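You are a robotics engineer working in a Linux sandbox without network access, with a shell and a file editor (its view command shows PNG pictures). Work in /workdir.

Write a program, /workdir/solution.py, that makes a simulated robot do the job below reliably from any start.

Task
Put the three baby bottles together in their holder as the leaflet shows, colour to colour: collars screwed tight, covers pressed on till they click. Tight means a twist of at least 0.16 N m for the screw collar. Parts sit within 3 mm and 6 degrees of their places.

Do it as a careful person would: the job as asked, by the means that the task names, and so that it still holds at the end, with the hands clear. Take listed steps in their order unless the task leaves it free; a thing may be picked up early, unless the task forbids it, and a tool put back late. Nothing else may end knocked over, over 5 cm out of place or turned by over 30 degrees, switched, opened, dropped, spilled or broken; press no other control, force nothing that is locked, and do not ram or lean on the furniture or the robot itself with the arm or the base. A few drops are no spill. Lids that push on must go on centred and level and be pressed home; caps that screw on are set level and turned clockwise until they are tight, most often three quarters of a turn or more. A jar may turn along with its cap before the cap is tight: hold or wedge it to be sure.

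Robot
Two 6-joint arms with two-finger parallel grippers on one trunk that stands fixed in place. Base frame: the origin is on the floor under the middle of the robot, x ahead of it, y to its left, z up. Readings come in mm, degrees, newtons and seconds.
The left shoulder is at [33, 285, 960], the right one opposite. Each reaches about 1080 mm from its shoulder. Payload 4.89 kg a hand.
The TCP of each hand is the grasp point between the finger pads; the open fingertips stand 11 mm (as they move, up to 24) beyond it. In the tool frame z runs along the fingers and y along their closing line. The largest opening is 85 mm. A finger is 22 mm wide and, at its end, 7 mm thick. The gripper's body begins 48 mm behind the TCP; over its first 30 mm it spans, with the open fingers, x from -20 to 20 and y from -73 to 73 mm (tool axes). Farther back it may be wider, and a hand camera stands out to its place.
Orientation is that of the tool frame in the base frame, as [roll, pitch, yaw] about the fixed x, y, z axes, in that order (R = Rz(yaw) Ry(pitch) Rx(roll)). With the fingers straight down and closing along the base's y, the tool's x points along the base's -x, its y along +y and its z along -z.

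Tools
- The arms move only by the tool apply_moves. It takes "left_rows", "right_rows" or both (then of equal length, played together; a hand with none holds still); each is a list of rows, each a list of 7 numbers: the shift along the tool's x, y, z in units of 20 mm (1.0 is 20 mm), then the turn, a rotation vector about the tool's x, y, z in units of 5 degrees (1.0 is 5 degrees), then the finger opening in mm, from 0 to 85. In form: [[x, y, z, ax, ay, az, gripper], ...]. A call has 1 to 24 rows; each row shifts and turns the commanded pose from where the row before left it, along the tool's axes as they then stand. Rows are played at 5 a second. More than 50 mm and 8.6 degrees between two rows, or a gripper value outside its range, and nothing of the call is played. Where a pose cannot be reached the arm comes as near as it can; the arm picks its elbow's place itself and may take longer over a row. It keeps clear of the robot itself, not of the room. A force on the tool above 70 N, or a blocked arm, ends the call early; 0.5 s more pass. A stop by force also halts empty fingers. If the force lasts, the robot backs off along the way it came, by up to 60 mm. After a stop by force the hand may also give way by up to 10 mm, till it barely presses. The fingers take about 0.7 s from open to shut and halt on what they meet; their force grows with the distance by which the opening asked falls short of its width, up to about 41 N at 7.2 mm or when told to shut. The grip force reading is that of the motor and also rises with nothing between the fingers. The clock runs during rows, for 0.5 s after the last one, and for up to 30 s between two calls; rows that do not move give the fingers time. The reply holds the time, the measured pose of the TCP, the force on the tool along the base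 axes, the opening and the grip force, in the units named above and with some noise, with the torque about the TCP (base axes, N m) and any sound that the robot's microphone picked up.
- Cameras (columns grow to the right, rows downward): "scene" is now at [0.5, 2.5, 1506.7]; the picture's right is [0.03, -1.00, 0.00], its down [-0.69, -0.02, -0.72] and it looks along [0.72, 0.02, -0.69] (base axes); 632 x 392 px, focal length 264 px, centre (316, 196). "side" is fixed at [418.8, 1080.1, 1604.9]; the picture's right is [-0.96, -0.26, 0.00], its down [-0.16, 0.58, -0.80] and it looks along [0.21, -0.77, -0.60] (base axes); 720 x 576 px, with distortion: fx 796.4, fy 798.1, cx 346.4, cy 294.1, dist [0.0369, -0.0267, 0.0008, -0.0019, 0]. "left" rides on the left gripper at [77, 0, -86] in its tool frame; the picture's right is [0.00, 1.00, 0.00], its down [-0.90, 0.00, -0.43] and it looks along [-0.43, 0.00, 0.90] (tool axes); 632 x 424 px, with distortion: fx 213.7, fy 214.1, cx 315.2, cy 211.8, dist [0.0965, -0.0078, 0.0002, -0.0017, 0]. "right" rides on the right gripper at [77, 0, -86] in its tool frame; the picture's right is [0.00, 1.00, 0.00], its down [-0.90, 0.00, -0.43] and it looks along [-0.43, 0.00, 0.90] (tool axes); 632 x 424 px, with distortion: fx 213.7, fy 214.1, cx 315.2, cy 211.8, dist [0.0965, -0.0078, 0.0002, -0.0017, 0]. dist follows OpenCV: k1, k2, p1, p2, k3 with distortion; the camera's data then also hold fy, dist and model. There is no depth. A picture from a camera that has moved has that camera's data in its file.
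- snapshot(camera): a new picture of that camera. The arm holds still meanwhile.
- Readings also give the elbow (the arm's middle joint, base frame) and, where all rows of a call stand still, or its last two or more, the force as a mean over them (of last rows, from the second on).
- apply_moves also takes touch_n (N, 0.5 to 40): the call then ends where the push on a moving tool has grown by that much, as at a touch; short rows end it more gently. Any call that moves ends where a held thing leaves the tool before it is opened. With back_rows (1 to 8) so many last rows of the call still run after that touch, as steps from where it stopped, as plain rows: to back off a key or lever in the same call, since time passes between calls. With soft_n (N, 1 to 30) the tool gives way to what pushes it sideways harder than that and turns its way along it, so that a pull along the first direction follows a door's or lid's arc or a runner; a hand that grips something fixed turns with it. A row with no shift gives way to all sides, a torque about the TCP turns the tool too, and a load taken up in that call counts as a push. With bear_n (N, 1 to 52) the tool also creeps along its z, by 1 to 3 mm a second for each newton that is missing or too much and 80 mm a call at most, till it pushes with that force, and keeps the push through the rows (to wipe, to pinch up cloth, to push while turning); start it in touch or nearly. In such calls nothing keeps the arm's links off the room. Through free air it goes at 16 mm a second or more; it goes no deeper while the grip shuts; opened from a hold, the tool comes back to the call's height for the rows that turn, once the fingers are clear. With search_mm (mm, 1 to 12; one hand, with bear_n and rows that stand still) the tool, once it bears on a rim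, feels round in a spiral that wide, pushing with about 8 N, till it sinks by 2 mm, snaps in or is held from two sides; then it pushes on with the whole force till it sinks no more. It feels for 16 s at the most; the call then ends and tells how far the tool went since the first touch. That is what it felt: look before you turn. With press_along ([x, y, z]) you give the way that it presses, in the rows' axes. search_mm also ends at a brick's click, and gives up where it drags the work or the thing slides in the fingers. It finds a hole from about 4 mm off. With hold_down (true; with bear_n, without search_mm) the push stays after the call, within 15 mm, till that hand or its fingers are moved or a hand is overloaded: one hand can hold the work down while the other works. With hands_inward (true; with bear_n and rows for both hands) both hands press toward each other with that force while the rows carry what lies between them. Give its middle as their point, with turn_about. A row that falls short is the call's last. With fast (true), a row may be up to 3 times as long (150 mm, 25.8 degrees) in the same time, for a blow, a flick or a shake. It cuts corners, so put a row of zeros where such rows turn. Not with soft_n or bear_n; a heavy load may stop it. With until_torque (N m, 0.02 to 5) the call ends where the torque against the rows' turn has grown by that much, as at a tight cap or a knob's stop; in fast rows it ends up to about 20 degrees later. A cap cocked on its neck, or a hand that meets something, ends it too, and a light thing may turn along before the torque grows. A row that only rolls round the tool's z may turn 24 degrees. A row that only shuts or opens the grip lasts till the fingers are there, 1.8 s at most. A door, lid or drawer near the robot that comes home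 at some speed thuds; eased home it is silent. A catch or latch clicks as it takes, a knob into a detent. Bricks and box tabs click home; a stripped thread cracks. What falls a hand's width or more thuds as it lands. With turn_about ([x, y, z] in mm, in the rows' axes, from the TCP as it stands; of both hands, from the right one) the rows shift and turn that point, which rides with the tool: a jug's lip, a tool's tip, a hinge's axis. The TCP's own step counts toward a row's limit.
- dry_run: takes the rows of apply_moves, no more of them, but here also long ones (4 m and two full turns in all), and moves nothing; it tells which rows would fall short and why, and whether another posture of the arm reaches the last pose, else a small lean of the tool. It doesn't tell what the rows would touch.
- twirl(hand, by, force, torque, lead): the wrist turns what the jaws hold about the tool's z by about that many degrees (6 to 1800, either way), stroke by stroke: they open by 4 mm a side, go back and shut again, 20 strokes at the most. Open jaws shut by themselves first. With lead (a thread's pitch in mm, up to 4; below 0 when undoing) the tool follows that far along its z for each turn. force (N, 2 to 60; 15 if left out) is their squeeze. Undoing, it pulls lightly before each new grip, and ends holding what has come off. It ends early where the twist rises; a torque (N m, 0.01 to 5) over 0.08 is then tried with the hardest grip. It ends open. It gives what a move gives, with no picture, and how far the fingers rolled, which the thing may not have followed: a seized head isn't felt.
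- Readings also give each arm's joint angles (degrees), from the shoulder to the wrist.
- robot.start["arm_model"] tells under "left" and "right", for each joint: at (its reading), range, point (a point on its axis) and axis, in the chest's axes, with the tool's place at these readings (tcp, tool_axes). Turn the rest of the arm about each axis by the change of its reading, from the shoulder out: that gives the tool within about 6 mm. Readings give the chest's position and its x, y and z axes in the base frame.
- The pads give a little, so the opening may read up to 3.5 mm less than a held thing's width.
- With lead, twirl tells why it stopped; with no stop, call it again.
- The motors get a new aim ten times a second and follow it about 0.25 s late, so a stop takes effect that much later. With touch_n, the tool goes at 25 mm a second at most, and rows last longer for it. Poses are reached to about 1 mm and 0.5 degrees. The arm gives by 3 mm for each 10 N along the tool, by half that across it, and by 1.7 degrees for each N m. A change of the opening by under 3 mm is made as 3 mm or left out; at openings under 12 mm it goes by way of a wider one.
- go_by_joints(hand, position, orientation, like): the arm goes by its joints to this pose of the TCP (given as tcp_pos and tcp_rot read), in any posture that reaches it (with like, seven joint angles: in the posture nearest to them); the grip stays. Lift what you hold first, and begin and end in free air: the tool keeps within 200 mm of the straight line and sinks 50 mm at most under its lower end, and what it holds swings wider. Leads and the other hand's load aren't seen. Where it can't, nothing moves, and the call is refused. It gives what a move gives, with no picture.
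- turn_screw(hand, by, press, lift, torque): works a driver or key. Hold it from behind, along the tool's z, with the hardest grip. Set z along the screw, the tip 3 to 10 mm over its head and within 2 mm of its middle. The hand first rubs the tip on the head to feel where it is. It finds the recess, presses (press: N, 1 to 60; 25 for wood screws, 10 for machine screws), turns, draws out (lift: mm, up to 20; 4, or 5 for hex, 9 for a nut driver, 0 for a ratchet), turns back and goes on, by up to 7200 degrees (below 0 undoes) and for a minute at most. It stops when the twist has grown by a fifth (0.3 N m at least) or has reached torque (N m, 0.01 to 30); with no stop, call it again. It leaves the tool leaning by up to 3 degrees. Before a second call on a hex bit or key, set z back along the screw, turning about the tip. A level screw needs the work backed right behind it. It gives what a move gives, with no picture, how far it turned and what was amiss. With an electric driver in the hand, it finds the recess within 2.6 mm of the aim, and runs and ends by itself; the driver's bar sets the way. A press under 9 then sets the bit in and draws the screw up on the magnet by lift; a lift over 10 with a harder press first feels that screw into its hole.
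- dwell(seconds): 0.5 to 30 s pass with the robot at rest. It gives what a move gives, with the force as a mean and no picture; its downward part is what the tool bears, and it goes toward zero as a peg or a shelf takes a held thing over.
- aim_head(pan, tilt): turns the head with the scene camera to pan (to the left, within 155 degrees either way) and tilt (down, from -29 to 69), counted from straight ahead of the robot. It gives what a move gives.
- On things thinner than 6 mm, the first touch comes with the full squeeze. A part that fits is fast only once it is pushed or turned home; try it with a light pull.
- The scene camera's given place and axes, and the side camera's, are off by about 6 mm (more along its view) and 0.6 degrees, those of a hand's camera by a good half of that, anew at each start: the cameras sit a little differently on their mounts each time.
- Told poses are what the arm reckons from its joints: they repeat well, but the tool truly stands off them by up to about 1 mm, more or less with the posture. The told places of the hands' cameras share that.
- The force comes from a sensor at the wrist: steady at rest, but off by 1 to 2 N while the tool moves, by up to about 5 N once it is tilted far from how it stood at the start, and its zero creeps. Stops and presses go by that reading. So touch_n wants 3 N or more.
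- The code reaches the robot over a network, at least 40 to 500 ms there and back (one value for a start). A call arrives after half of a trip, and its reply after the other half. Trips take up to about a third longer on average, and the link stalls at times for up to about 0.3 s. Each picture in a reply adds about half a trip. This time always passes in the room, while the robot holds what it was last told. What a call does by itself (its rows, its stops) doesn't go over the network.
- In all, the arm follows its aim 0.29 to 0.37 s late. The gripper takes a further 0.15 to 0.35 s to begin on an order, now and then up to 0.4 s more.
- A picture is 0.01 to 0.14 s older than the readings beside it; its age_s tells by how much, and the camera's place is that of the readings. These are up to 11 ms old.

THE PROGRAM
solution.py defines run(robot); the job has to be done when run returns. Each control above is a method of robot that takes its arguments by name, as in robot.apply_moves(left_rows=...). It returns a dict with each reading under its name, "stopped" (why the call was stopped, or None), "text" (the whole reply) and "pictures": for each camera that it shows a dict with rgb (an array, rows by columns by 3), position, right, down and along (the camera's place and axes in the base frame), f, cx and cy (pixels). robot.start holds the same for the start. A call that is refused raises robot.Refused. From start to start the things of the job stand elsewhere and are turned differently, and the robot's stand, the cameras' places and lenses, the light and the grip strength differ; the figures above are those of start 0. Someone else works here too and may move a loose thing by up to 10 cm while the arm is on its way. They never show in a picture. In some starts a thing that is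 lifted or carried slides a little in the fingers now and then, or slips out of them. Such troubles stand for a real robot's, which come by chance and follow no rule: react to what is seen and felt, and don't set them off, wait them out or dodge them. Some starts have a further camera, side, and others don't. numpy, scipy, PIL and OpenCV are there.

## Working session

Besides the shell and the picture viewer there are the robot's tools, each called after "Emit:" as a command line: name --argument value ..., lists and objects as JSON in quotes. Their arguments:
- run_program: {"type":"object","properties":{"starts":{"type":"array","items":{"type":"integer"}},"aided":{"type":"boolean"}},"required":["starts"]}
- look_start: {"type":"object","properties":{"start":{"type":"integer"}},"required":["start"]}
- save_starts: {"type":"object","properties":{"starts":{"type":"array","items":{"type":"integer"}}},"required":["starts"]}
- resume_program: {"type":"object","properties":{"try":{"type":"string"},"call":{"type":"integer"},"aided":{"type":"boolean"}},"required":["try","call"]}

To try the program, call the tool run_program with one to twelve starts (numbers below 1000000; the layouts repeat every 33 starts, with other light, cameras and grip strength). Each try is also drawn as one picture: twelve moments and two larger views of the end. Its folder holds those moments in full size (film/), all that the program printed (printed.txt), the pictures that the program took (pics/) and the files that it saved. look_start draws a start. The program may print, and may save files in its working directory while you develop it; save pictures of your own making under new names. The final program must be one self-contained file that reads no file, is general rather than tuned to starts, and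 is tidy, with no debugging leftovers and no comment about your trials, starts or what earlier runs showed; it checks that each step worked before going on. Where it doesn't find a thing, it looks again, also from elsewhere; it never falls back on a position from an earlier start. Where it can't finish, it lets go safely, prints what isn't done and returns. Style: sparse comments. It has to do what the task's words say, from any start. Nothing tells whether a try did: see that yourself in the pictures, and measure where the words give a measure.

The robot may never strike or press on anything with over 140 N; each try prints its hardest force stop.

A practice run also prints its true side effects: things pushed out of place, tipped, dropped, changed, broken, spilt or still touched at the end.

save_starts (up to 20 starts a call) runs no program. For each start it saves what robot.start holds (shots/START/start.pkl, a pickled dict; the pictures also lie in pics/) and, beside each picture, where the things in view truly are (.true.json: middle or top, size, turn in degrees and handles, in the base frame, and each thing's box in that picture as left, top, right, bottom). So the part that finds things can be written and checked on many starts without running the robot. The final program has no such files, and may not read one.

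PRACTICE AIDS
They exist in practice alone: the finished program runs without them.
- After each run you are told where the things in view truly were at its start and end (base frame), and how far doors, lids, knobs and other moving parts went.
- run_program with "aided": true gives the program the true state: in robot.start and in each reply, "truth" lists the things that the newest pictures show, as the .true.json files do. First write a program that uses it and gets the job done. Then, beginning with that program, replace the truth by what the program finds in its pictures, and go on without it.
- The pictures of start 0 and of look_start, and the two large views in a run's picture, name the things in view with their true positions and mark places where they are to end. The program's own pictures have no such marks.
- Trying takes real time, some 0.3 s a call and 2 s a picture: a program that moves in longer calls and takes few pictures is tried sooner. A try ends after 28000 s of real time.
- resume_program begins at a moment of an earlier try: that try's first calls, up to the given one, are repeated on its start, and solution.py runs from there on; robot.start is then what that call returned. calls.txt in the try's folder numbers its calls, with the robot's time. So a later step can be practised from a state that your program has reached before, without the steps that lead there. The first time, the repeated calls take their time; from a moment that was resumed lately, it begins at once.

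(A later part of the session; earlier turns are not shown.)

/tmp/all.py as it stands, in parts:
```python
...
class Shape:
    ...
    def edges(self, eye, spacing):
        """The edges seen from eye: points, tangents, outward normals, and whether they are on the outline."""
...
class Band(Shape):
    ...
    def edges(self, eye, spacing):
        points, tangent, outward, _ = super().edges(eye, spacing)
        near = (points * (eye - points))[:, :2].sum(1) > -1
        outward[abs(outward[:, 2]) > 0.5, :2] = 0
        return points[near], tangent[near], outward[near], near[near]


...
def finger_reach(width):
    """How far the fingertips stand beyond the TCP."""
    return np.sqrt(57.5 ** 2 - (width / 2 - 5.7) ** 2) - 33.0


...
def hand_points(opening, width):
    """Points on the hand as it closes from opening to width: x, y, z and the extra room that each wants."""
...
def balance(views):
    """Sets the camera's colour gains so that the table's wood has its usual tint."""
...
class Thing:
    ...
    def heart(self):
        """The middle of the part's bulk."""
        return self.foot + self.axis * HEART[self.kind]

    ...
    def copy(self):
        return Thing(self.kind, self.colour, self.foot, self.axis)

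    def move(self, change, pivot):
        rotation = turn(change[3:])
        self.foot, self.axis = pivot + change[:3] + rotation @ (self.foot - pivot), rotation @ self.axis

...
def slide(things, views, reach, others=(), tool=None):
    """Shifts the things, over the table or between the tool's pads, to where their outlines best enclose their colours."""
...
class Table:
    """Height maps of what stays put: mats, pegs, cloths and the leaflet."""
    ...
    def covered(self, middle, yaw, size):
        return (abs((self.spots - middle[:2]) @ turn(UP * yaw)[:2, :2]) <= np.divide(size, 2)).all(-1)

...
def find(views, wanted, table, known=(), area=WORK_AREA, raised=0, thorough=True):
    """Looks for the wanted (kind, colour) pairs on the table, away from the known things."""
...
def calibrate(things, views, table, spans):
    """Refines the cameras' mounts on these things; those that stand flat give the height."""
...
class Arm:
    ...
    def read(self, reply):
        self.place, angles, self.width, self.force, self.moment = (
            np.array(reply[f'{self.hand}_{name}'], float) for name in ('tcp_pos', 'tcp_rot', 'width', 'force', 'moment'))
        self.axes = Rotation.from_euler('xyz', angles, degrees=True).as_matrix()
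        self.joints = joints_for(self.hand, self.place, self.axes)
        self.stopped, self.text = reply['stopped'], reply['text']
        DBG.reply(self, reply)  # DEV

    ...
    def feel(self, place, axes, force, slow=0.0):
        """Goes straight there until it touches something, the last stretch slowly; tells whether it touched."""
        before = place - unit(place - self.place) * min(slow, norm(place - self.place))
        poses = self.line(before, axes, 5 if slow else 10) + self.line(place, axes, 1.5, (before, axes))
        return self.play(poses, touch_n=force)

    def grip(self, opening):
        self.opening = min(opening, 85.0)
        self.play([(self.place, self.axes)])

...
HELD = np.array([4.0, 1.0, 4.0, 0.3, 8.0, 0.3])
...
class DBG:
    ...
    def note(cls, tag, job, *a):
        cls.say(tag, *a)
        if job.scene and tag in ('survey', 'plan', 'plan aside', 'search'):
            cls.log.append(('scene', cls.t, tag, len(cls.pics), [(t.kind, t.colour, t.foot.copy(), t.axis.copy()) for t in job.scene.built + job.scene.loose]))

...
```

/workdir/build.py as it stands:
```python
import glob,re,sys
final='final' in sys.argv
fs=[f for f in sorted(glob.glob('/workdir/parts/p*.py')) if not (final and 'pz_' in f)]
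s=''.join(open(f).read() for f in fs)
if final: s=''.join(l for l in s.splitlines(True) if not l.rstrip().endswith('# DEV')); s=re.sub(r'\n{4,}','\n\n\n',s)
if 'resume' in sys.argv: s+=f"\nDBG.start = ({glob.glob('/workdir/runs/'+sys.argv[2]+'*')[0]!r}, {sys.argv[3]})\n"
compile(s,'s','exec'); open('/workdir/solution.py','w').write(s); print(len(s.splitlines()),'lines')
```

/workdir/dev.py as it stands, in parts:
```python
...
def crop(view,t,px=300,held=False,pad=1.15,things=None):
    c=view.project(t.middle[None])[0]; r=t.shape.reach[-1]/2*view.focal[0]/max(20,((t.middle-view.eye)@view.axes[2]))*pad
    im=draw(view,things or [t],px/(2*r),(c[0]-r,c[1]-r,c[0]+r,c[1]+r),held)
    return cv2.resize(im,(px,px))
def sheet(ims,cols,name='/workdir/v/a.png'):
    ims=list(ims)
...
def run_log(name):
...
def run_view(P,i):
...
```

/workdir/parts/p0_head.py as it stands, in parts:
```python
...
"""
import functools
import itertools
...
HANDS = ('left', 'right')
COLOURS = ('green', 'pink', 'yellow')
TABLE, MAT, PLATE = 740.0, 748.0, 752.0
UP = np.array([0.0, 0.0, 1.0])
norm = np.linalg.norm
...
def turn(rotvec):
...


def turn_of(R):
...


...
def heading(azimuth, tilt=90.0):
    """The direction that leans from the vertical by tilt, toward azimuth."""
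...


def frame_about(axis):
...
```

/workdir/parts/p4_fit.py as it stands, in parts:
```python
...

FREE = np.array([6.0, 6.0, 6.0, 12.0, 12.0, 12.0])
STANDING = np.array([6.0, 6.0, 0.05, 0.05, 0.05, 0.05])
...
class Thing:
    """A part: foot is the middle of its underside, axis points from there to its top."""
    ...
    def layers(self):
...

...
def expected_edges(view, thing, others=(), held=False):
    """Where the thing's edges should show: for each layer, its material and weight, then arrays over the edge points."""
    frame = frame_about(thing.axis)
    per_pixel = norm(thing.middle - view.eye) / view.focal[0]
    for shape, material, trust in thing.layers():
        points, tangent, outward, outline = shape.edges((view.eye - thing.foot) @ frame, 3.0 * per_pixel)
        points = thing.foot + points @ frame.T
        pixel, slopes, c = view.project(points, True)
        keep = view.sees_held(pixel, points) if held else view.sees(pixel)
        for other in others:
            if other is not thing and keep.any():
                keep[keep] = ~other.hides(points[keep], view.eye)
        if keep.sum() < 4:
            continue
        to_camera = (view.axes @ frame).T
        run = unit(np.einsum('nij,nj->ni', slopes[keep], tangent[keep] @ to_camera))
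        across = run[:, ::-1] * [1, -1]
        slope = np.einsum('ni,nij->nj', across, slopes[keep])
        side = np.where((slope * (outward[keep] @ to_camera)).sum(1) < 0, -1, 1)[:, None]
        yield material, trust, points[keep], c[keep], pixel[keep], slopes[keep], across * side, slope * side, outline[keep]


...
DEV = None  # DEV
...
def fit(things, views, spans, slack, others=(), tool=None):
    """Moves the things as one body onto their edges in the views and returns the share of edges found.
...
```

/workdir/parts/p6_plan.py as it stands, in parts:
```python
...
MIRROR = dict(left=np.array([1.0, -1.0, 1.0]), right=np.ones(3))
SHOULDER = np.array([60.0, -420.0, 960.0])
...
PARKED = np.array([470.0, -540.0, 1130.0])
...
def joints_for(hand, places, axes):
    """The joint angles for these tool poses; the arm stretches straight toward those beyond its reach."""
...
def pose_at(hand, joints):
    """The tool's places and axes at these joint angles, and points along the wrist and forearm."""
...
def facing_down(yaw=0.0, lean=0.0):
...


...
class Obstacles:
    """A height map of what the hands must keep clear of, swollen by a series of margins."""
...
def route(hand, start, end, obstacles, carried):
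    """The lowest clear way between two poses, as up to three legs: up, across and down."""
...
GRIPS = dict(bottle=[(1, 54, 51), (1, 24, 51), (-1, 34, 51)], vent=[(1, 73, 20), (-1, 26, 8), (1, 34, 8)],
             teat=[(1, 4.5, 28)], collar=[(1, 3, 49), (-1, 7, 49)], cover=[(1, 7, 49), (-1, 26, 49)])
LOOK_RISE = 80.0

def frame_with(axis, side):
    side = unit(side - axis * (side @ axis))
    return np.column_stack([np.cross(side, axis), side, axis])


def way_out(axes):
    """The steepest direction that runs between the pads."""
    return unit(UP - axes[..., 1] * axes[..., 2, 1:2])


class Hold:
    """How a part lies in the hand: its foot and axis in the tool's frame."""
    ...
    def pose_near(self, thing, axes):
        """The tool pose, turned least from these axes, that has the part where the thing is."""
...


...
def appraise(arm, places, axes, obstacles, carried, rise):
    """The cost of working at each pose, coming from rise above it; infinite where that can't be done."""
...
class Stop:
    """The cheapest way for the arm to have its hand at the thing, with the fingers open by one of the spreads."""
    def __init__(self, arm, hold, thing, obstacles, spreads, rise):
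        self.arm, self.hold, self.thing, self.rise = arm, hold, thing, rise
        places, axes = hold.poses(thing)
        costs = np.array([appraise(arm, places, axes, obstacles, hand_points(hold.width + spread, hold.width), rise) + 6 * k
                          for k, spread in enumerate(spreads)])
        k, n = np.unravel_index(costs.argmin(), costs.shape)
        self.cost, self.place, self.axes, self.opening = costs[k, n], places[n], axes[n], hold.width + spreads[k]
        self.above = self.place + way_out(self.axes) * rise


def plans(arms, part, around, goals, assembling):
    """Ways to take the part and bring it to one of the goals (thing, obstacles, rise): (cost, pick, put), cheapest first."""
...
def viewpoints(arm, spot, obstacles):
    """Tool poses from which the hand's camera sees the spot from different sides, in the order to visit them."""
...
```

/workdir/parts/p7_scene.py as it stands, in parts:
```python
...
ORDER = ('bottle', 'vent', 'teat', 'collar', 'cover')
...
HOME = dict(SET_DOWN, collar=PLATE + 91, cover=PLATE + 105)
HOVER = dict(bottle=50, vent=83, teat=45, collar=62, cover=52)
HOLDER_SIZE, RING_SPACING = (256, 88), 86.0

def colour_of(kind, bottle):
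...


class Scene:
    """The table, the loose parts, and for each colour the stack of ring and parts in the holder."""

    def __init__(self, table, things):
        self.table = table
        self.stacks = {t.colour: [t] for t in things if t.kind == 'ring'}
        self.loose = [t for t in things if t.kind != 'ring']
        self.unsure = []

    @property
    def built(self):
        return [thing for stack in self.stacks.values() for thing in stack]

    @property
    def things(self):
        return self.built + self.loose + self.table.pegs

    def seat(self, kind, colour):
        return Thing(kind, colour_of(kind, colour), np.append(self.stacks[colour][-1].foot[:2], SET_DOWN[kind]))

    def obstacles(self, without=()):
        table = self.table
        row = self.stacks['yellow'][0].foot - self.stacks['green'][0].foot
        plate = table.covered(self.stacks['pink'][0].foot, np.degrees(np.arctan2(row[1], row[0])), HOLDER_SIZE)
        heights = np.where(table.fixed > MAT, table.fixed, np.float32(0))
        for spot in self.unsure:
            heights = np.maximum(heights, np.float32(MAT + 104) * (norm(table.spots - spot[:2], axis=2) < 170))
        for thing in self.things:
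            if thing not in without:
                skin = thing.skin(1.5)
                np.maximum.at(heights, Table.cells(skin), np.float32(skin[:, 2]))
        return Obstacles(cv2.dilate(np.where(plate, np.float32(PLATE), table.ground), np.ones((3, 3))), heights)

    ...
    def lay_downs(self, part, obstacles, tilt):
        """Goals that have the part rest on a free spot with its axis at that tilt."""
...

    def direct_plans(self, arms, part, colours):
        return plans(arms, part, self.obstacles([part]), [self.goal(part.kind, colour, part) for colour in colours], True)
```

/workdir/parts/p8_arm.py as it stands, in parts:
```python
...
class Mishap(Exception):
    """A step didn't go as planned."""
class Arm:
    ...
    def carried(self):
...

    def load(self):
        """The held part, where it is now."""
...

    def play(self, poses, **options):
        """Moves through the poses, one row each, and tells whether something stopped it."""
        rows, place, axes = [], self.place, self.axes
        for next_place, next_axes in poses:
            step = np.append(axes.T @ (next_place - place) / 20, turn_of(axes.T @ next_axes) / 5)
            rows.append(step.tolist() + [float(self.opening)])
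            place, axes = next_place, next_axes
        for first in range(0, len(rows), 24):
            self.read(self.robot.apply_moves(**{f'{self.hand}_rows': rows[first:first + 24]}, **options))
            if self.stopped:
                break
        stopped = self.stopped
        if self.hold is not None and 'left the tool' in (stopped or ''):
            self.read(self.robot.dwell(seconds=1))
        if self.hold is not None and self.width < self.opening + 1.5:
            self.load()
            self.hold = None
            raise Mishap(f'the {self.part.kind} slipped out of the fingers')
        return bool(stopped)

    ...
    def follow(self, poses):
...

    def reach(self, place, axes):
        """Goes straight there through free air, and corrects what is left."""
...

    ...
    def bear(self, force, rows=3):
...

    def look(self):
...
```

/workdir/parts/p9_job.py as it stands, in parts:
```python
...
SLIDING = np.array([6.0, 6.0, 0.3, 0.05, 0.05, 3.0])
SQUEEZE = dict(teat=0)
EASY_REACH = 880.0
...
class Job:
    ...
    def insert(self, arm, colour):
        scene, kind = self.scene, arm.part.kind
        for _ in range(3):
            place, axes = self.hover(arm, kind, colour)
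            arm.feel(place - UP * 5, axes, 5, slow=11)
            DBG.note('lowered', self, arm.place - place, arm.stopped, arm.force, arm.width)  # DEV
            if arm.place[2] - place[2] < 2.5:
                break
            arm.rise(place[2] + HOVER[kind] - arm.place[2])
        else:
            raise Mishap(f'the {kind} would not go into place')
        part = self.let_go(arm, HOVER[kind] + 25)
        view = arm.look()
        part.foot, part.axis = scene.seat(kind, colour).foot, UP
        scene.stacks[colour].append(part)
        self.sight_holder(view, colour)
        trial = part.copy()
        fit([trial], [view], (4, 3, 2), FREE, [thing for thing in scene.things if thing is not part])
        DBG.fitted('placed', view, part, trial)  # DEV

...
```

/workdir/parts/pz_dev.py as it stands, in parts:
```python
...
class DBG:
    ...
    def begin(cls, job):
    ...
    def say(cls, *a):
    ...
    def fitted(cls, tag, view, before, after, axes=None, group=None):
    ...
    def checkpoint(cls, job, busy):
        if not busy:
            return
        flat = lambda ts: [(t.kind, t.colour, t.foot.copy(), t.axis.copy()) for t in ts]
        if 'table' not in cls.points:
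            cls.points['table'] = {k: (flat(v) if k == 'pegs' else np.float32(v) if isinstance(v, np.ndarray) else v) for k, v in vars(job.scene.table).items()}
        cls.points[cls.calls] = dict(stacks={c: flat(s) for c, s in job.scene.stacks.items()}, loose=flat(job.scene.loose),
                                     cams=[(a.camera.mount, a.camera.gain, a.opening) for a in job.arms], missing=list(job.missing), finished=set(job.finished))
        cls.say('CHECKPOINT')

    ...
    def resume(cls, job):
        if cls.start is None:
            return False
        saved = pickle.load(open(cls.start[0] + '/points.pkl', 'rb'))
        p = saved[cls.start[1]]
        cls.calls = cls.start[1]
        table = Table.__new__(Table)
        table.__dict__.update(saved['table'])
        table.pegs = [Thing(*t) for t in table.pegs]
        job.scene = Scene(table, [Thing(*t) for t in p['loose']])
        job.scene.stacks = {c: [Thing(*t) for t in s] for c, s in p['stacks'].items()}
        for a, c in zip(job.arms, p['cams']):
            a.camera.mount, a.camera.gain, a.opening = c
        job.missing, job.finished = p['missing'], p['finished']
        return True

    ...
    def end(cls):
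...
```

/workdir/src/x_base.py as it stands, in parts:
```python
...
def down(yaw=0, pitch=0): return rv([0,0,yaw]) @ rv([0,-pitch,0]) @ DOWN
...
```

```bash
cd /workdir; python - <<'E'
def sub(f,a,b):
    s=open(f).read(); assert a in s,(f,a); open(f,'w').write(s.replace(a,b))
sub('parts/p4_fit.py',"""    frame = frame_about(thing.axis)
    per_pixel = norm(thing.middle - view.eye) / view.focal[0]
    for shape, material, trust in thing.layers():
        points, tangent, outward, outline = shape.edges((view.eye - thing.foot) @ frame, 3.0 * per_pixel)""",
"""    frame = frame_about(thing.axis)
    if held and thing.kind == 'teat':
        squash = min((view.width + SQ[0]) / 28, 1)
        frame = frame_with(thing.axis, view.tool[1][:, 1]) * [squash ** -SQ[1], squash, squash ** -SQ[2]]
    per_pixel = norm(thing.middle - view.eye) / view.focal[0]
    for shape, material, trust in thing.layers():
        points, tangent, outward, outline = shape.edges(np.linalg.solve(frame, view.eye - thing.foot), 3.0 * per_pixel)""")
sub('parts/p4_fit.py',"FREE = np","SQ = [0.5, 0.5, 0]\nFREE = np")
s=open('parts/p6_plan.py').read(); a=s.index('def frame_with'); b=s.index('def way_out'); fw=s[a:b]
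open('parts/p6_plan.py','w').write(s[:a]+s[b:]); open('parts/p0_head.py','a').write('\n\n'+fw.rstrip()+'\n')
E
cat > t_dbg.py <<'E'
import dev; from dev import *
L,P=run_log('015'); ims=[]
for i in (32,33):
    v=run_view(P,i); p,R=v.tool; t=min([t for t in P[i]['truth'] if 'rubber' in t['name']],key=lambda t:norm(p-t['centre']))
    for sq in ([.5,0,0],[.5,.25,0],[.5,.5,0],[.5,.75,0],[.5,1,0],[.5,.5,.25],[.5,.5,.5],[-.5,.5,0],[1.5,.5,0]):
        dev.SQ[:]=sq; T=Thing('teat','beige',p+R@[0,0,28.4],-R[:,2]); fit([T],[v],(5,3,2,1.5),HELD,tool=R)
        print(i,sq,'%.2f'%T.score,(T.foot-p)@R,T.axis@R,(T.middle-t['centre'])@R)
        if sq in ([.5,0,0],[.5,.5,0],[.5,1,0]): ims.append(crop(v,T,400,True,1.2))
sheet(ims,3)
E
python t_dbg.py
```

```text
32 [0.5, 0, 0] 0.86 [-0.59  0.26 30.1 ] [ 0.02  0.   -1.  ] [-1.51  0.25  0.6 ]
32 [0.5, 0.25, 0] 0.82 [-2.21  0.16 31.39] [ 0.04  0.   -1.  ] [-2.74  0.16  1.9 ]
32 [0.5, 0.5, 0] 0.79 [-3.71  0.17 31.57] [ 0.08  0.   -1.  ] [-3.41  0.17  2.13]
32 [0.5, 0.75, 0] 0.75 [-4.85  0.24 30.26] [ 0.15  0.   -0.99] [-3.2   0.24  0.97]
32 [0.5, 1, 0] 0.72 [-7.33  0.14 32.57] [ 0.15  0.   -0.99] [-5.52  0.13  3.31]
32 [0.5, 0.5, 0.25] 0.76 [-3.84  0.28 30.45] [ 0.16  0.   -0.99] [-1.86  0.29  1.21]
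32 [0.5, 0.5, 0.5] 0.50 [-1.4  -0.05 30.49] [-0.07  0.   -1.  ] [-4.08 -0.06  1.03]
32 [-0.5, 0.5, 0] 0.72 [-3.46  0.29 30.13] [ 0.11  0.   -0.99] [-2.57  0.28  0.74]
32 [1.5, 0.5, 0] 0.81 [-3.51  0.11 31.37] [ 0.08  0.   -1.  ] [-3.17  0.11  1.93]
33 [0.5, 0, 0] 0.90 [-0.66  0.26 30.08] [ 0.01  0.   -1.  ] [-0.47  1.25  0.21]
33 [0.5, 0.25, 0] 0.90 [-2.67  0.16 32.54] [ 0.  0. -1.] [-2.62  1.14  2.68]
33 [0.5, 0.5, 0] 0.80 [-4.6   0.11 34.13] [ 0.02  0.   -1.  ] [-4.26  1.08  4.27]
33 [0.5, 0.75, 0] 0.77 [-5.16  0.26 32.19] [ 0.09  0.   -1.  ] [-3.38  1.24  2.41]
33 [0.5, 1, 0] 0.71 [-7.06  0.19 32.72] [ 0.12  0.   -0.99] [-4.69  1.17  2.99]
33 [0.5, 0.5, 0.25] 0.78 [-4.58  0.25 33.09] [ 0.11  0.   -0.99] [-2.46  1.25  3.34]
33 [0.5, 0.5, 0.5] 0.64 [-2.41  0.15 31.26] [-0.08 -0.   -1.  ] [-3.91  1.11  1.46]
33 [-0.5, 0.5, 0] 0.70 [-3.47  0.4  30.87] [ 0.07 -0.   -1.  ] [-2.04  1.36  1.06]
33 [1.5, 0.5, 0] 0.89 [-4.64  0.04 35.01] [-0.01  0.   -1.  ] [-4.75  1.01  5.15]
```

View /workdir/v/a.png

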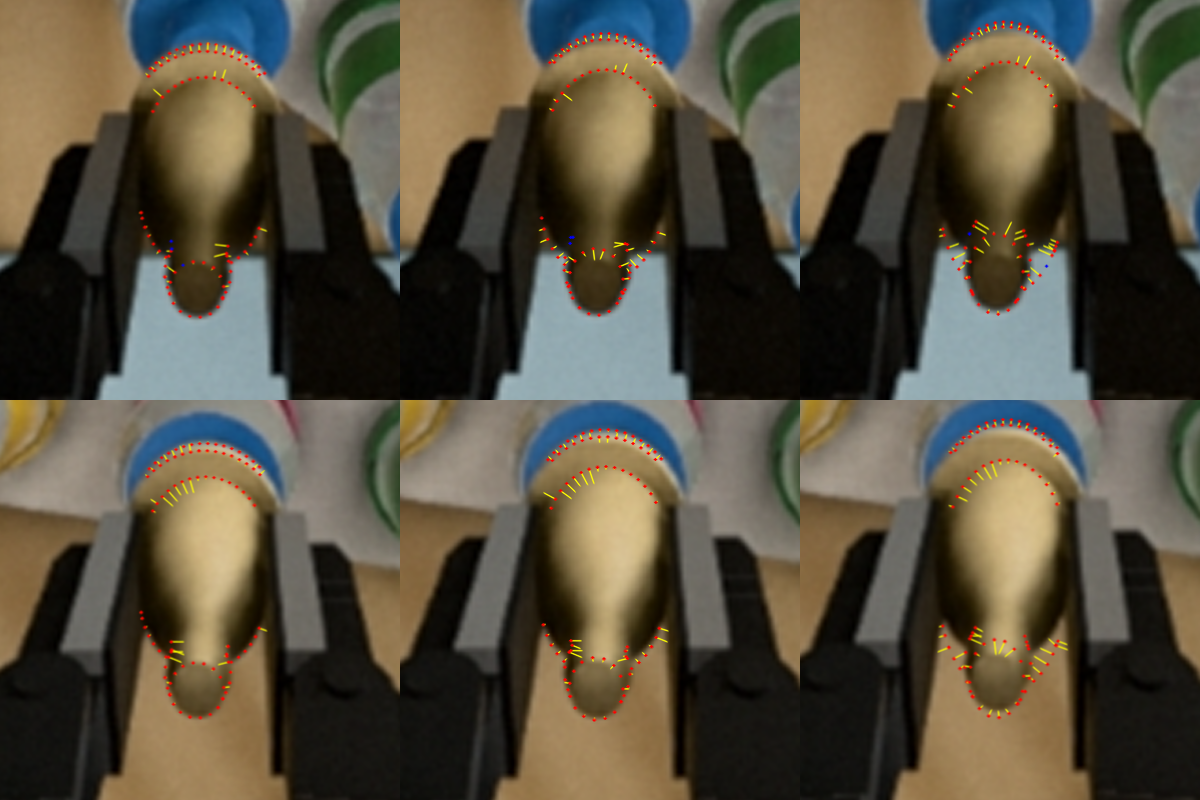

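```bash
cd /workdir; python - <<'E'
def sub(f,a,b):
    s=open(f).read(); assert a in s,(f,a); open(f,'w').write(s.replace(a,b))
sub('parts/p4_fit.py',"""        squash = min((view.width + SQ[0]) / 28, 1)
        frame = frame_with(thing.axis, view.tool[1][:, 1]) * [squash ** -SQ[1], squash, squash ** -SQ[2]]
""","""        frame = frame_with(thing.axis, view.tool[1][:, 1]) * [1, min((view.width + 0.7) / 28, 1), 1]  # the grip flattens it
""")
sub('parts/p4_fit.py',"SQ = [0.5, 0.5, 0]\n","")
sub('parts/p9_job.py',"SQUEEZE = dict(teat=0)","SQUEEZE = dict(teat=19.0)")
sub('parts/p9_job.py',"""            if arm.place[2] - place[2] < 2.5:
                break
""","""            if kind == 'teat' and arm.place[2] - place[2] < 15:
                arm.feel(place - UP * 3, axes, 12, slow=20)
                DBG.note('pushed', self, arm.place - place, arm.stopped, arm.force, arm.width)  # DEV
                hold, arm.hold = arm.hold, None
                arm.grip(30)
                arm.feel(place - UP * 4, axes, 5, slow=20)
                DBG.note('caged', self, arm.place - place, arm.stopped, arm.force, arm.width)  # DEV
                arm.hold = hold
                break
            if arm.place[2] - place[2] < 2.5:
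                break
""")
E
python build.py resume 015 140
```

```text
1620 lines
```

Emit:
resume_program --try "015_start10" --call 140 --aided true

```text
start 10: the program ran to its end; ended at 334 s after 30 calls; force stops 0; side effects: none; picture: runs/018_start10/film.png
truly, at the start (base frame, mm): bottle holder middle [728.0, 20.0, 755.0], turned 141.0 degrees; feeding bottle middle [751.0, 352.0, 799.0], turned 48.0 degrees; vent tube middle [820.0, -184.0, 794.0], turned -90.0 degrees; rubber teat middle [692.0, -132.0, 766.0], turned 123.0 degrees; feeding bottle middle [849.0, 227.0, 799.0], turned 180.0 degrees; vent tube middle [759.0, -264.0, 761.0], turned -138.0 degrees; rubber teat middle [697.0, -418.0, 764.0], turned 152.0 degrees; feeding bottle middle [580.0, 410.0, 799.0], turned 172.0 degrees; vent tube middle [820.0, -406.0, 782.0], turned 176.0 degrees; rubber teat middle [874.0, -253.0, 768.0], turned -85.0 degrees; screw collar middle [543.0, -324.0, 755.0], turned 120.0 degrees; teat cover middle [572.0, 205.0, 771.0], turned -122.0 degrees; screw collar middle [593.0, -171.0, 758.0], turned 14.0 degrees; teat cover middle [602.0, 303.0, 771.0], turned -15.0 degrees; screw collar middle [625.0, -301.0, 758.0], turned 12.0 degrees; teat cover middle [673.0, 445.0, 769.0], turned 76.0 degrees
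truly, at the end (base frame, mm): bottle holder middle [728.0, 20.0, 755.0], turned 141.0 degrees; feeding bottle middle [794.0, -35.0, 803.0], turned 33.0 degrees; vent tube middle [728.0, 21.0, 828.0], turned -64.0 degrees; rubber teat middle [728.0, 21.0, 876.0], turned 107.0 degrees; feeding bottle middle [727.0, 20.0, 803.0], turned 150.0 degrees; vent tube middle [794.0, -34.0, 828.0], turned 119.0 degrees; rubber teat middle [674.0, -400.0, 761.0], turned 31.0 degrees; feeding bottle middle [661.0, 74.0, 803.0], turned 113.0 degrees; vent tube middle [662.0, 74.0, 828.0], turned 171.0 degrees; rubber teat middle [874.0, -253.0, 768.0], turned -85.0 degrees; screw collar middle [543.0, -324.0, 755.0], turned 120.0 degrees; teat cover middle [572.0, 205.0, 771.0], turned -122.0 degrees; screw collar middle [593.0, -171.0, 758.0], turned 14.0 degrees; teat cover middle [602.0, 303.0, 771.0], turned -15.0 degrees; screw collar middle [625.0, -301.0, 758.0], turned 12.0 degrees; teat cover middle [673.0, 445.0, 769.0], turned 76.0 degrees
the teat slipped out of the fingers
```

```bash
cd /workdir; grep -v " stack \| holder \|CHECK" runs/018_start10/trace.txt | cut -c8-150 | head -130
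```

```text
c140 plan <beige teat [ 692.4 -133.2  766.5] t24 s0.00> right 0 1.97 0.12
c142    p0 target beige teat s1.05/94 d [0.  0.1 0.4] a2.1 err [ 0.5 -1.2  1. ] tilt 22/25
c146 at part [ 0.06  0.18 -0.36] None
c147 gripped 21.60 [-0.1 -1.3  0.5]
c151    p1 hold beige teat s0.82/66 d [-0.7  0.3  1.1] a1.8 err [ 0.9 -1.4 -1.1] tilt 2/2
c155 lowered [ 0.  -0.1  9.9] stop8 touch  [ 0.4 -0.1  0. ] 27.60
c156 pushed [ 0.51  0.33 -1.15] None [ 0.4 -0.2  2.5] 28.10
c158 caged [ 0.   0.6 -2.6] None [0.9 0.  2.8] 30.00
c161    p2 placed beige teat s1.09/86 d [0.1 0.9 1.9] a0.8 err [ 0.6 -0.5  1.6] tilt 1/0
c161 plan <beige teat [ 697.3 -419.1  764. ] t14 s0.00> right 0 0.97 0.09
c163    p3 target beige teat s1.06/80 d [-0.1  0.6  0.1] a0.9 err [ 0.1 -0.5  0.2] tilt 14/14
c167 at part [-0.48  0.26  0.89] None
c168 gripped 21.60 [0.8 0.1 0.3]
c169    TEXT stop7 the held thing left the tool; the commanded pose is now the measured one
c170 END real 28.49 cpu 2.40
```

```bash
cd /workdir; python - <<'E'
def sub(f,a,b):
    s=open(f).read(); assert a in s,(f,a); open(f,'w').write(s.replace(a,b))
sub('parts/p6_plan.py',"cover=[(1, 7, 49), (-1, 26, 49)])","cover=[(1, 7, 49), (-1, 26, 49)],\n             ring=[(1, 5, 58)])")
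s=open('parts/p7_scene.py').read()
s=s[:s.index("    def direct_plans")]+'''    def around(self, part):
        """The obstacles to taking the part: all but itself and a stack that it sits on."""
        under = [t for stack in self.stacks.values() if norm((part.heart - stack[0].foot)[:2]) < 25 for t in stack]
        return self.obstacles([part] + under)

    def detour(self, arms, part, seats):
        """The best way to lay the part down elsewhere such that it can be brought to a seat from there."""
        around, best, onward = self.around(part), (np.inf, None, None), {}
        for tilt in LAID_AT[part.kind]:
            for cost, pick, put in plans(arms, part, around, self.lay_downs(part, around, tilt), False):
                if cost < best[0] and put.thing not in onward:
                    onward[put.thing] = min([way[0] for way in plans(arms, put.thing, around, seats, True)], default=np.inf)
                    best = min(best, (cost + onward[put.thing], pick, put), key=lambda way: way[0])
            if best[1]:
                return best
        return None

    def shifted_holder(self, shift):
        return np.vstack([ring.foot + shift + turn(UP * self.holder_yaw) @ [x, y, 0] for ring in self.stacks['pink'][:1]
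                          for x in np.linspace(-0.5, 0.5, 65) * HOLDER_SIZE[0] for y in np.linspace(-0.5, 0.5, 23) * HOLDER_SIZE[1]])

    def holder_shift(self):
        """The least shift over the free table that brings every ring within easy reach of an arm."""
        shoulders = np.array([SHOULDER * MIRROR[hand] for hand in HANDS])
        rings = np.array([stack[0].foot for stack in self.stacks.values()])
        taken = (self.obstacles(self.built).floors[..., 2] > TABLE) | (cv2.dilate(self.table.ground, np.ones((5, 5))) > TABLE)
        choices = []
        for azimuth in range(120, 241, 10):
            for distance in range(0, 49, 4):
                shift = heading(azimuth) * distance
                if distance and self.table.at(taken, self.shifted_holder(shift)).sum() > self.table.at(taken, self.shifted_holder(0)).sum():
                    break
                farthest = norm((rings[:, None] + shift - shoulders)[..., :2], axis=2).min(1).max()
                choices.append((10 * max(farthest - EASY_REACH, 0) + distance, shift))
        return min(choices, key=lambda choice: choice[0])[1]
'''
s=s.replace("""        row = self.stacks['yellow'][0].foot - self.stacks['green'][0].foot
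        plate = table.covered(self.stacks['pink'][0].foot, np.degrees(np.arctan2(row[1], row[0])), HOLDER_SIZE)
""","""        plate = table.covered(self.stacks['pink'][0].foot, self.holder_yaw, HOLDER_SIZE)
""")
s=s.replace("""    def seat(self""","""    @property
    def holder_yaw(self):
        x, y, _ = self.stacks['yellow'][0].foot - self.stacks['green'][0].foot
        return np.degrees(np.arctan2(y, x))

    def waiting_for(self, kind):
        return [colour for colour, stack in self.stacks.items() if len(stack) == ORDER.index(kind) + 1]

    def seat(self""")
s=s.replace("HOLDER_SIZE, RING_SPACING = (256, 88), 86.0","LAID_AT = dict(bottle=(0, 90), vent=(77,), teat=(0, 105), collar=(0, 90), cover=(0, 90))\nHOLDER_SIZE = (256, 88)\nEASY_REACH = 885.0")
open('parts/p7_scene.py','w').write(s)
sub('parts/p6_plan.py',"self.arm, self.hold, self.thing, self.rise = arm, hold, thing, rise","self.arm, self.hold, self.thing, self.obstacles, self.rise = arm, hold, thing, obstacles, rise")
sub('parts/p8_arm.py',"if self.hold is not None and self.width < self.opening + 1.5:","if self.hold is not None and self.opening < self.hold.width and self.width < self.opening + 1.2:")
E
cat > parts/p9_job.py <<'E'


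# ---------------------------------------------------------------- the job

# Poses of the right hand over the table (place, yaw, lean); the left hand takes their mirror images.
SURVEY = [((640, -315, 1030), 0, 0), ((690, -225, 1000), -70, 0), ((620, -185, 960), -10, 10), ((830, -285, 1040), 10, 10),
          ((640, -425, 980), 70, 0), ((740, -315, 1030), 150, 0)]
TABLE_MIDDLE = np.array([0.0, 45.0, 0.0])
RINGS = [('ring', colour) for colour in COLOURS]
PARTS = [(kind, colour_of(kind, colour)) for kind in ORDER for colour in COLOURS]
HELD = np.array([4.0, 1.0, 4.0, 0.3, 8.0, 0.3])
SLIDING = np.array([6.0, 6.0, 0.3, 0.05, 0.05, 3.0])
TEAT_SQUEEZE = 19.0
ATTEMPTS = 15


class Job:
    def __init__(self, robot):
        self.arms = [Arm(robot, hand) for hand in HANDS]
        self.scene = None
        self.fastened = set()

    # ---- getting about

    def obstacles(self, without=()):
        if self.scene is None:
            return Obstacles(np.full(Table.SIZE, 880, np.float32), np.zeros(Table.SIZE, np.float32))
        return self.scene.obstacles(without)

    def travel(self, arm, place, axes, alone=True):
        for other in self.arms:
            if alone and other is not arm:
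                self.park(other)
        legs = route(arm.hand, (arm.place, arm.axes), (place, axes), self.obstacles([arm.part]), arm.carried())
        if legs is None:
            raise Mishap(f'the {arm.hand} arm has no clear way')
        for leg in legs:
            arm.follow(list(zip(*pose_at(arm.hand, leg)[:2])))

    def park(self, arm):
        if norm(arm.place - PARKED * MIRROR[arm.hand]) > 20:
            self.travel(arm, PARKED * MIRROR[arm.hand], facing_down(), alone=False)

    # ---- looking

    def sweep(self):
        """Pictures of the whole table from the free hands."""
        views = []
        for arm in self.arms:
            if arm.hold is None:
                flip, own, arm.opening = MIRROR[arm.hand], [], 85.0
                for place, yaw, lean in SURVEY:
                    self.travel(arm, place * flip + TABLE_MIDDLE, facing_down(yaw * flip[1], lean))
                    own.append(arm.look())
                balance(own)
                views += own
        return views

    def look_around(self, spot):
        """Pictures of one spot from several sides."""
        obstacles, views = self.obstacles(), []
        free = sorted((arm for arm in self.arms if arm.hold is None), key=lambda arm: norm(arm.place - spot))
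        arm, poses = max(((arm, viewpoints(arm, spot, obstacles)) for arm in free), key=lambda choice: len(choice[1]))
        arm.opening = 85.0
        for pose in poses:
            self.travel(arm, *pose)
            views.append(arm.look())
        return views

    def survey(self):
        views = self.sweep()
        table = Table(views)
        calibrate(find(views, RINGS + PARTS[-6:], table, thorough=False), views, table, (6, 4, 3, 2))
        table = Table(views)
        things = find(views, RINGS + PARTS, table)
        if sum(thing.kind == 'ring' for thing in things) < 3:
            views += self.look_around(np.append(table.spots[table.ground == MAT].mean(0), 870))
            things = find(views, RINGS + PARTS, table)
        if sum(thing.kind == 'ring' for thing in things) < 3:
            raise Mishap('the holder was not found')
        calibrate(things, views, table, (3, 2, 2))
        self.scene = Scene(table, things)
        DBG.note('survey', self, len(things), [arm.camera.mount for arm in self.arms])  # DEV

    def hunt(self, views=()):
        """Looks all over the table for the parts whose place isn't known."""
        scene, views = self.scene, list(views) + self.sweep()
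        spots = [np.append(scene.stacks['pink'][0].foot[:2] + [0, y], MAT + 20) for y in (0, -330, 330)]
        for closer in (False, True):
            if scene.missing:
                views += [view for spot in spots if closer for view in self.look_around(spot)]
                scene.loose += find(views, scene.missing, scene.table, scene.things, raised=25 * closer)
        DBG.note('search', self, 'hunt', scene.missing)  # DEV

    def search(self, part):
        """Looks for a part that isn't where it was: round that place, on the stacks there, then everywhere."""
        scene, spot = self.scene, np.append(part.heart[:2], MAT + 30)
        scene.loose = [thing for thing in scene.loose if thing is not part]
        scene.unsure = [spot]
        views = self.look_around(spot)
        for colour, stack in scene.stacks.items():
            if norm((stack[0].foot - spot)[:2]) < 50 and self.sight_on_stack(views, part, colour):
                break
        else:
            area = np.clip(spot[:2] + [[-160], [160]], *WORK_AREA)
            found = find(views, [(part.kind, part.colour)], scene.table, scene.things, area, raised=10)
            scene.loose += found
            DBG.note('search', self, found)  # DEV
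            if not found:
                self.hunt(views)
        scene.unsure = []

    def sight_on_stack(self, views, part, colour):
        """Whether the part is on that stack; it joins the stack if it belongs there and sits properly."""
        scene = self.scene
        seat, trials = scene.seat(part.kind, colour), []
        for lift in (0, 6, 12, 18):
            trials.append(Thing(part.kind, part.colour, seat.foot + UP * lift))
            fit(trials[-1:], views, (5, 4, 3, 2), FREE, scene.things)
            if trials[-1].score > 0.8 * SURE[part.kind]:
                break
        best = max(trials, key=lambda trial: trial.score)
        DBG.fitted('placed', views[-1], seat, best)  # DEV
        if best.score < 0.55 * SURE[part.kind]:
            return False
        seated = norm(best.heart - seat.heart) < 4 and best.tilt < 7
        if seated and colour in scene.waiting_for(part.kind) and seat.colour == part.colour:
            scene.stacks[colour].append(seat)
        elif len(views) > 1:
            scene.loose.append(best)
        return seated or len(views) > 1

    def review(self, view, target):
        """Refines the target's place, and returns the loose parts near it that are no longer where they were."""
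        scene, gone = self.scene, []
        for thing in scene.loose:
            if norm(thing.heart - target.heart) > 240:
                continue
            trial = thing.copy()
            others = [other for other in scene.things if other is not thing]
            fit([trial], [view], (4, 3, 2), STANDING / 2 if thing.tilt < 0.1 else np.array([2, 2, 0.7, 2, 2, 3]), others)
            DBG.fitted('review' if thing is not target else 'target', view, thing, trial)  # DEV
            if trial.seen > 30 and trial.score < (0.5 if thing is target else 0.3) * SURE[thing.kind]:
                gone.append(thing)
            elif thing is target:
                thing.foot, thing.axis = trial.foot, trial.axis
        return gone

    def sight_hold(self, arm, view):
        """Measures how the part lies in the fingers."""
        part, trials = arm.load(), []
        for twist in (0, 0, -15, 15, -30, 30):
            trial = part.copy()
            trial.move(np.append(np.zeros(3), arm.axes[:, 1] * twist), arm.place + arm.axes[:, 2] * 14)
            if trials:
                slide([trial], [view], 10, tool=arm.axes)
            fit([trial], [view], (5, 3, 2, 1.5), HELD, tool=arm.axes)
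            trials.append(trial)
            if trial.score > 0.8 * SURE[part.kind]:
                break
        best = max(trials, key=lambda trial: trial.score + 0.06 * (trial is trials[0]))
        DBG.fitted('hold', view, part, best, arm.axes)  # DEV
        arm.hold.foot, arm.hold.axis = arm.axes.T @ (best.foot - arm.place), arm.axes.T @ best.axis

    def sight_holder(self, view, colour, hiding=()):
        """Follows the holder's drift, and then that of one stack within its ring."""
        scene = self.scene
        others, stack = scene.things + list(hiding), scene.stacks[colour]
        before = stack[-1].copy()  # DEV
        score = fit(scene.built, [view], (6, 4, 2), SLIDING, others)
        DBG.fitted('holder', view, before, stack[-1], group=scene.built)  # DEV
        if score < 0.25 and stack[0].seen > 30:
            self.find_holder()
            raise Mishap('the holder has been moved')
        before = stack[-1].copy()  # DEV
        fit(stack[1:] or stack, [view], (2.5, 1.5), STANDING * [0.2, 0.2, 1, 1, 1, 1], others)
        DBG.fitted('stack', view, before, stack[-1], group=stack)  # DEV

    def find_holder(self):
        scene = self.scene
        middle = scene.stacks['pink'][0].foot
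        scene.unsure = [middle]
        views = self.look_around(middle + UP * 30)
        scene.unsure = []
        rings = find(views, RINGS, scene.table, scene.loose, np.clip(middle[:2] + [[-230], [230]], *WORK_AREA), thorough=False)
        if len(rings) > 1:
            new, old = (np.array([ring.foot for ring in row]) for row in (rings, [scene.stacks[r.colour][0] for r in rings]))
            yaw = np.degrees(np.angle(complex(*(new[0] - new[1])[:2]) / complex(*(old[0] - old[1])[:2])))
            for thing in scene.built:
                thing.move(np.append((new - old).mean(0) * [1, 1, 0], UP * yaw), old.mean(0))
        fit(scene.built, views, (6, 4, 2), SLIDING, scene.things)

    # ---- taking and putting

    def grasp(self, thing, pick):
        """Comes down from above and shuts the fingers on the thing; tells whether they hold it."""
        arm, hold = pick.arm, pick.hold
        place, axes = hold.pose_near(thing, pick.axes)
        arm.reach(place + way_out(axes) * (pick.rise - 10), axes)
        arm.feel(place, axes, 5)
        DBG.note('at part', self, arm.place - place, arm.stopped)  # DEV
        if norm(arm.place - place) < 4:
            arm.grip(TEAT_SQUEEZE if thing.kind == 'teat' else 0.0)
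            DBG.note('gripped', self, arm.width, arm.force)  # DEV
            if max(arm.opening + 1.2, 0.85 * hold.width - 4) < arm.width < hold.width + 4:
                return True
            arm.grip(pick.opening)
        arm.rise(pick.rise, way_out(axes))
        return False

    def take(self, part, pick):
        arm, hold = pick.arm, pick.hold
        arm.opening = pick.opening
        self.travel(arm, pick.above, pick.axes)
        gone = self.review(arm.look(), part)
        for thing in gone:
            self.search(thing)
        if gone:
            raise Mishap(f'a {gone[0].kind} has been moved')
        if not self.grasp(part, pick):
            self.search(part)
            raise Mishap(f'the fingers missed the {part.kind}')
        self.scene.loose.remove(part)
        arm.hold, arm.part = hold, part
        hold.foot = arm.axes.T @ (part.foot - arm.place) * [1, 0, 1]
        arm.rise(pick.rise, way_out(arm.axes))

    def let_go(self, arm, height):
        part, width = arm.load(), arm.hold.width
        arm.hold = None
        arm.grip(width + 12)
        arm.rise(height)
        arm.part = None
        return part

    def hover(self, arm, goal, colour=None):
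        """Brings the held part right over goal(); returns the tool's pose with the part down there."""
        for _ in range(4):
            thing, obstacles, rise = goal()
            put = Stop(arm, arm.hold, thing, obstacles, (12,), rise)
            if put.cost == np.inf:
                break
            self.travel(arm, put.above, put.axes)
            view = arm.look()
            self.sight_hold(arm, view)
            if colour:
                self.sight_holder(view, colour, [arm.load()])
            place, axes = arm.hold.pose_near(goal()[0], arm.axes)
            if norm(place - put.place) < 6 and norm(turn_of(axes @ put.axes.T)) < 5:
                arm.reach(place + UP * (rise - 8), axes)
                return place, axes
        raise Mishap(f'the {arm.part.kind} lies badly in the fingers')

    def insert(self, arm, colour):
        scene, kind = self.scene, arm.part.kind
        for _ in range(3):
            place, axes = self.hover(arm, lambda: scene.goal(kind, colour, arm.part), colour)
            arm.feel(place - UP * 5, axes, 5, slow=20 if kind == 'teat' else 11)
            DBG.note('lowered', self, arm.place - place, arm.stopped, arm.force, arm.width)  # DEV
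            if kind == 'teat' and arm.place[2] - place[2] < 17:
                # The flattened teat is tight on the vent's knob: let it spring back, and push its flange down.
                arm.feel(place, axes, 12, slow=20)
                DBG.note('pushed', self, arm.place - place, arm.stopped, arm.force, arm.width)  # DEV
                arm.grip(30)
                arm.feel(place - UP * 5, axes, 5, slow=20)
                DBG.note('caged', self, arm.place - place, arm.stopped, arm.force, arm.width)  # DEV
                break
            if arm.place[2] - place[2] < 3:
                break
            arm.rise(place[2] + HOVER[kind] - arm.place[2])
        else:
            raise Mishap(f'the {kind} would not go into place')
        part = self.let_go(arm, HOVER[kind] + 10)
        view = arm.look()
        self.sight_holder(view, colour, [scene.seat(kind, colour)])
        if self.sight_on_stack([view], part, colour):
            self.sight_holder(view, colour)
        else:
            self.search(part)

    def lay_down(self, arm, goal):
        place, axes = self.hover(arm, lambda: goal)
        arm.feel(place - UP * 4, axes, 4, slow=10)
        DBG.note('laid', self, arm.place - place, arm.stopped, arm.force, arm.width)  # DEV
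        self.search(self.let_go(arm, LOOK_RISE))

    def install(self, kind):
        """Puts one part of that kind onto its stack, or lays one down so that it can be."""
        scene = self.scene
        fitting = {part: [c for c in scene.waiting_for(kind) if colour_of(kind, c) == part.colour]
                   for part in sorted(scene.loose, key=lambda part: -part.tilt) if part.kind == kind}
        seats = {part: {c: scene.goal(kind, c, part) for c in colours} for part, colours in fitting.items() if colours}
        if not seats:
            return self.hunt()
        for part, goals in seats.items():
            for _, pick, put in plans(self.arms, part, scene.around(part), goals.values(), True)[:1]:
                DBG.note('plan', self, part, pick.arm.hand, pick.hold.slant, pick.cost, put.cost)  # DEV
                self.take(part, pick)
                return self.insert(pick.arm, next(colour for colour, goal in goals.items() if goal[0] is put.thing))
            way = scene.detour(self.arms, part, goals.values())
            if way:
                _, pick, put = way
                DBG.note('plan aside', self, part, pick.arm.hand, pick.hold.slant, pick.cost, put.cost, put.thing)  # DEV
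                self.take(part, pick)
                return self.lay_down(pick.arm, (put.thing, put.obstacles, put.rise))
        self.search(part)
        raise Mishap(f'the fingers cannot get at the {kind}')

    def bring_holder_near(self):
        """Draws the holder toward the robot if a ring is too far away for screwing."""
        scene = self.scene
        shift = scene.holder_shift()
        if norm(shift) == 0:
            return
        ring = scene.stacks['pink'][0]
        pick = min((Stop(arm, Hold('ring', *GRIPS['ring'][0], slant), ring, scene.obstacles([ring]), (20,), LOOK_RISE)
                    for arm in self.arms for slant in (0, -15, 15)), key=lambda stop: stop.cost)
        if pick.cost == np.inf:
            return
        arm, arm.opening = pick.arm, pick.opening
        DBG.note('drag', self, shift, arm.hand, pick.cost)  # DEV
        self.travel(arm, pick.above, pick.axes)
        self.sight_holder(arm.look(), 'pink')
        if not self.grasp(ring, pick):
            raise Mishap('the fingers missed the holder')
        before = arm.place
        arm.feel(arm.place + shift, arm.axes, 10)
        for thing in scene.built:
            thing.foot = thing.foot + (arm.place - before) * [1, 1, 0]
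        arm.grip(pick.opening)
        arm.rise(LOOK_RISE)
        self.find_holder()

    # ---- screwing and pressing

    def upright_over(self, top, height, width, rolls):
        """Brings the arm that reaches it best over the top of a stack, fingers down, at one of these wrist rolls."""
        obstacles, choices = self.obstacles(self.scene.stacks[top.colour]), []
        place = top.foot + UP * (height + finger_reach(width))
        for arm in self.arms:
            base = facing_down()
            roll = joints_for(arm.hand, place, base)[5]
            axes = np.array([base @ turn(UP * (r - roll * MIRROR[arm.hand][1])) for r in rolls])
            cost = appraise(arm, np.tile(place, (len(axes), 1)), axes, obstacles, hand_points(width + 12, width), 20)
            choices.append((cost.min() - 3 * (norm(arm.place - place) < 200), arm, axes[cost.argmin()]))
        cost, arm, axes = min(choices, key=lambda choice: choice[0])
        if cost == np.inf:
            raise Mishap(f'the {top.colour} {top.kind} is out of reach')
        return arm, place, axes

    def screw(self, colour):
        collar = self.scene.stacks[colour][-1]
        arm, _, start = self.upright_over(collar, 15, 45, [-160])
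        arm.opening = 60.0
        self.travel(arm, collar.foot + UP * (15 + finger_reach(45) + 45), start)
        self.sight_holder(arm.look(), colour)
        for stroke in range(4):
            place = collar.foot + UP * (15 + finger_reach(45))
            arm.reach(np.append(place[:2], arm.place[2]), start)
            arm.feel(place, start, 5)
            arm.grip(0)
            DBG.note('on step', self, arm.place - place, arm.width, arm.force, arm.moment)  # DEV
            slack = arm.moment[2]
            press, step, count = (14, 14, 23) if stroke == 0 else (35, 10, 24)
            arm.bear(press)
            DBG.note('bearing', self, arm.place - place, arm.width, arm.force, arm.moment)  # DEV
            arm.play([(arm.place, arm.axes @ turn(UP * step * k)) for k in range(1, count + 1)], bear_n=press, until_torque=0.28)
            DBG.note('turned', self, arm.place - place, arm.stopped, arm.force, arm.moment, arm.joints[5])  # DEV
            twist = abs(arm.moment[2] - slack)
            stopped = arm.stopped
            collar.foot[2] = max(collar.foot[2] - 3, HOME['collar'])
            arm.grip(60)
            arm.rise(12)
            if stopped or twist > 0.22:
                break
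            back = joints_for(arm.hand, arm.place, start)
            arm.follow(list(zip(*pose_at(arm.hand, np.linspace(arm.joints, back, 17)[1:])[:2])))
        arm.rise(30)
        collar.foot[2] = HOME['collar']
        self.fastened.add(collar)

    def press(self, colour):
        cover = self.scene.stacks[colour][-1]
        arm, place, axes = self.upright_over(cover, cover.shape.top, 0, range(-150, 151, 30))
        arm.opening = 0.0
        self.travel(arm, place + UP * 20, axes)
        arm.reach(place + UP * 15, axes)
        arm.feel(place - UP * 6, axes, 6, slow=12)
        DBG.note('on cover', self, arm.place - place, arm.stopped, arm.force)  # DEV
        for force in (34, 44):
            arm.bear(force, 5)
            DBG.note('pressed', self, arm.place - place, arm.force, 'snap' in arm.text)  # DEV
            if 'snap' in arm.text:
                break
        arm.rise(30)
        cover.foot[2] = HOME['cover']
        self.fastened.add(cover)

    # ---- the whole

    def free_hand(self, arm):
        """Lays down what the hand still holds, or finds what it has lost."""
        if arm.hold is not None:
            part, obstacles = arm.load(), self.obstacles([arm.part])
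            for tilt in LAID_AT[part.kind] + (part.tilt,):
                goals = [(Stop(arm, arm.hold, *goal[:2], (12,), goal[2]).cost, goal) for goal in self.scene.lay_downs(part, obstacles, tilt)]
                cost, goal = min(goals, key=lambda choice: choice[0], default=(np.inf, None))
                if cost < np.inf:
                    return self.lay_down(arm, goal)
        elif arm.part is not None:
            part, arm.part = arm.part, None
            self.search(part)

    def next_step(self, kind):
        for arm in self.arms:
            if arm.part is not None:
                return lambda: self.free_hand(arm)
        fasten = dict(collar=self.screw, cover=self.press).get(kind)
        for colour, stack in self.scene.stacks.items():
            if fasten and stack[-1].kind == kind and stack[-1] not in self.fastened:
                return lambda: fasten(colour)
        if self.scene.waiting_for(kind):
            return lambda: self.install(kind)
        return None

    def attempt(self, step):
        try:
            step()
        except Mishap as mishap:
            print(f'Note: {mishap}.')
            DBG.say('MISHAP', str(mishap))  # DEV

    def work(self):
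        if not DBG.resume(self):  # DEV
         self.survey()
         self.attempt(self.bring_holder_near)
        for kind in ORDER:
            for _ in range(ATTEMPTS):
                step = self.next_step(kind)
                if step is None:
                    break
                DBG.checkpoint(self, not any(arm.part for arm in self.arms))  # DEV
                self.attempt(step)
        for arm in self.arms:
            self.park(arm)


def run(robot):
    job = Job(robot)
    DBG.begin(job)  # DEV
    try:
        job.work()
    finally:
        DBG.end()  # DEV
E
python - <<'E'
def sub(f,a,b):
    s=open(f).read(); assert a in s,(f,a); open(f,'w').write(s.replace(a,b))
sub('parts/p9_job.py',"""RINGS = [('ring', colour) for colour in COLOURS]
PARTS = [(kind, colour_of(kind, colour)) for kind in ORDER for colour in COLOURS]
""","")
sub('parts/p7_scene.py',"""class Scene:""","""RINGS = [('ring', colour) for colour in COLOURS]
PARTS = [(kind, colour_of(kind, colour)) for kind in ORDER for colour in COLOURS]


class Scene:""")
sub('parts/p7_scene.py',"""    @property
    def holder_yaw""","""    @property
    def missing(self):
        known = collections.Counter((thing.kind, thing.colour) for thing in self.things)
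        return list((collections.Counter(PARTS) - known).elements())

    @property
    def holder_yaw""")
sub('parts/p0_head.py',"import functools","import collections\nimport functools")
sub('parts/pz_dev.py',"missing=list(job.missing), finished=set(job.finished))","fastened=[(t.kind, t.colour) for t in job.fastened])")
sub('parts/pz_dev.py',"job.missing, job.finished = p['missing'], p['finished']","job.fastened = {t for t in job.scene.built if (t.kind, t.colour) in p.get('fastened', [])}")
E
grep CHECK runs/018_start10/trace.txt; python build.py resume 018 161
```

```text
 282.9 c140 CHECKPOINT
 316.2 c161 CHECKPOINT
1766 lines
```

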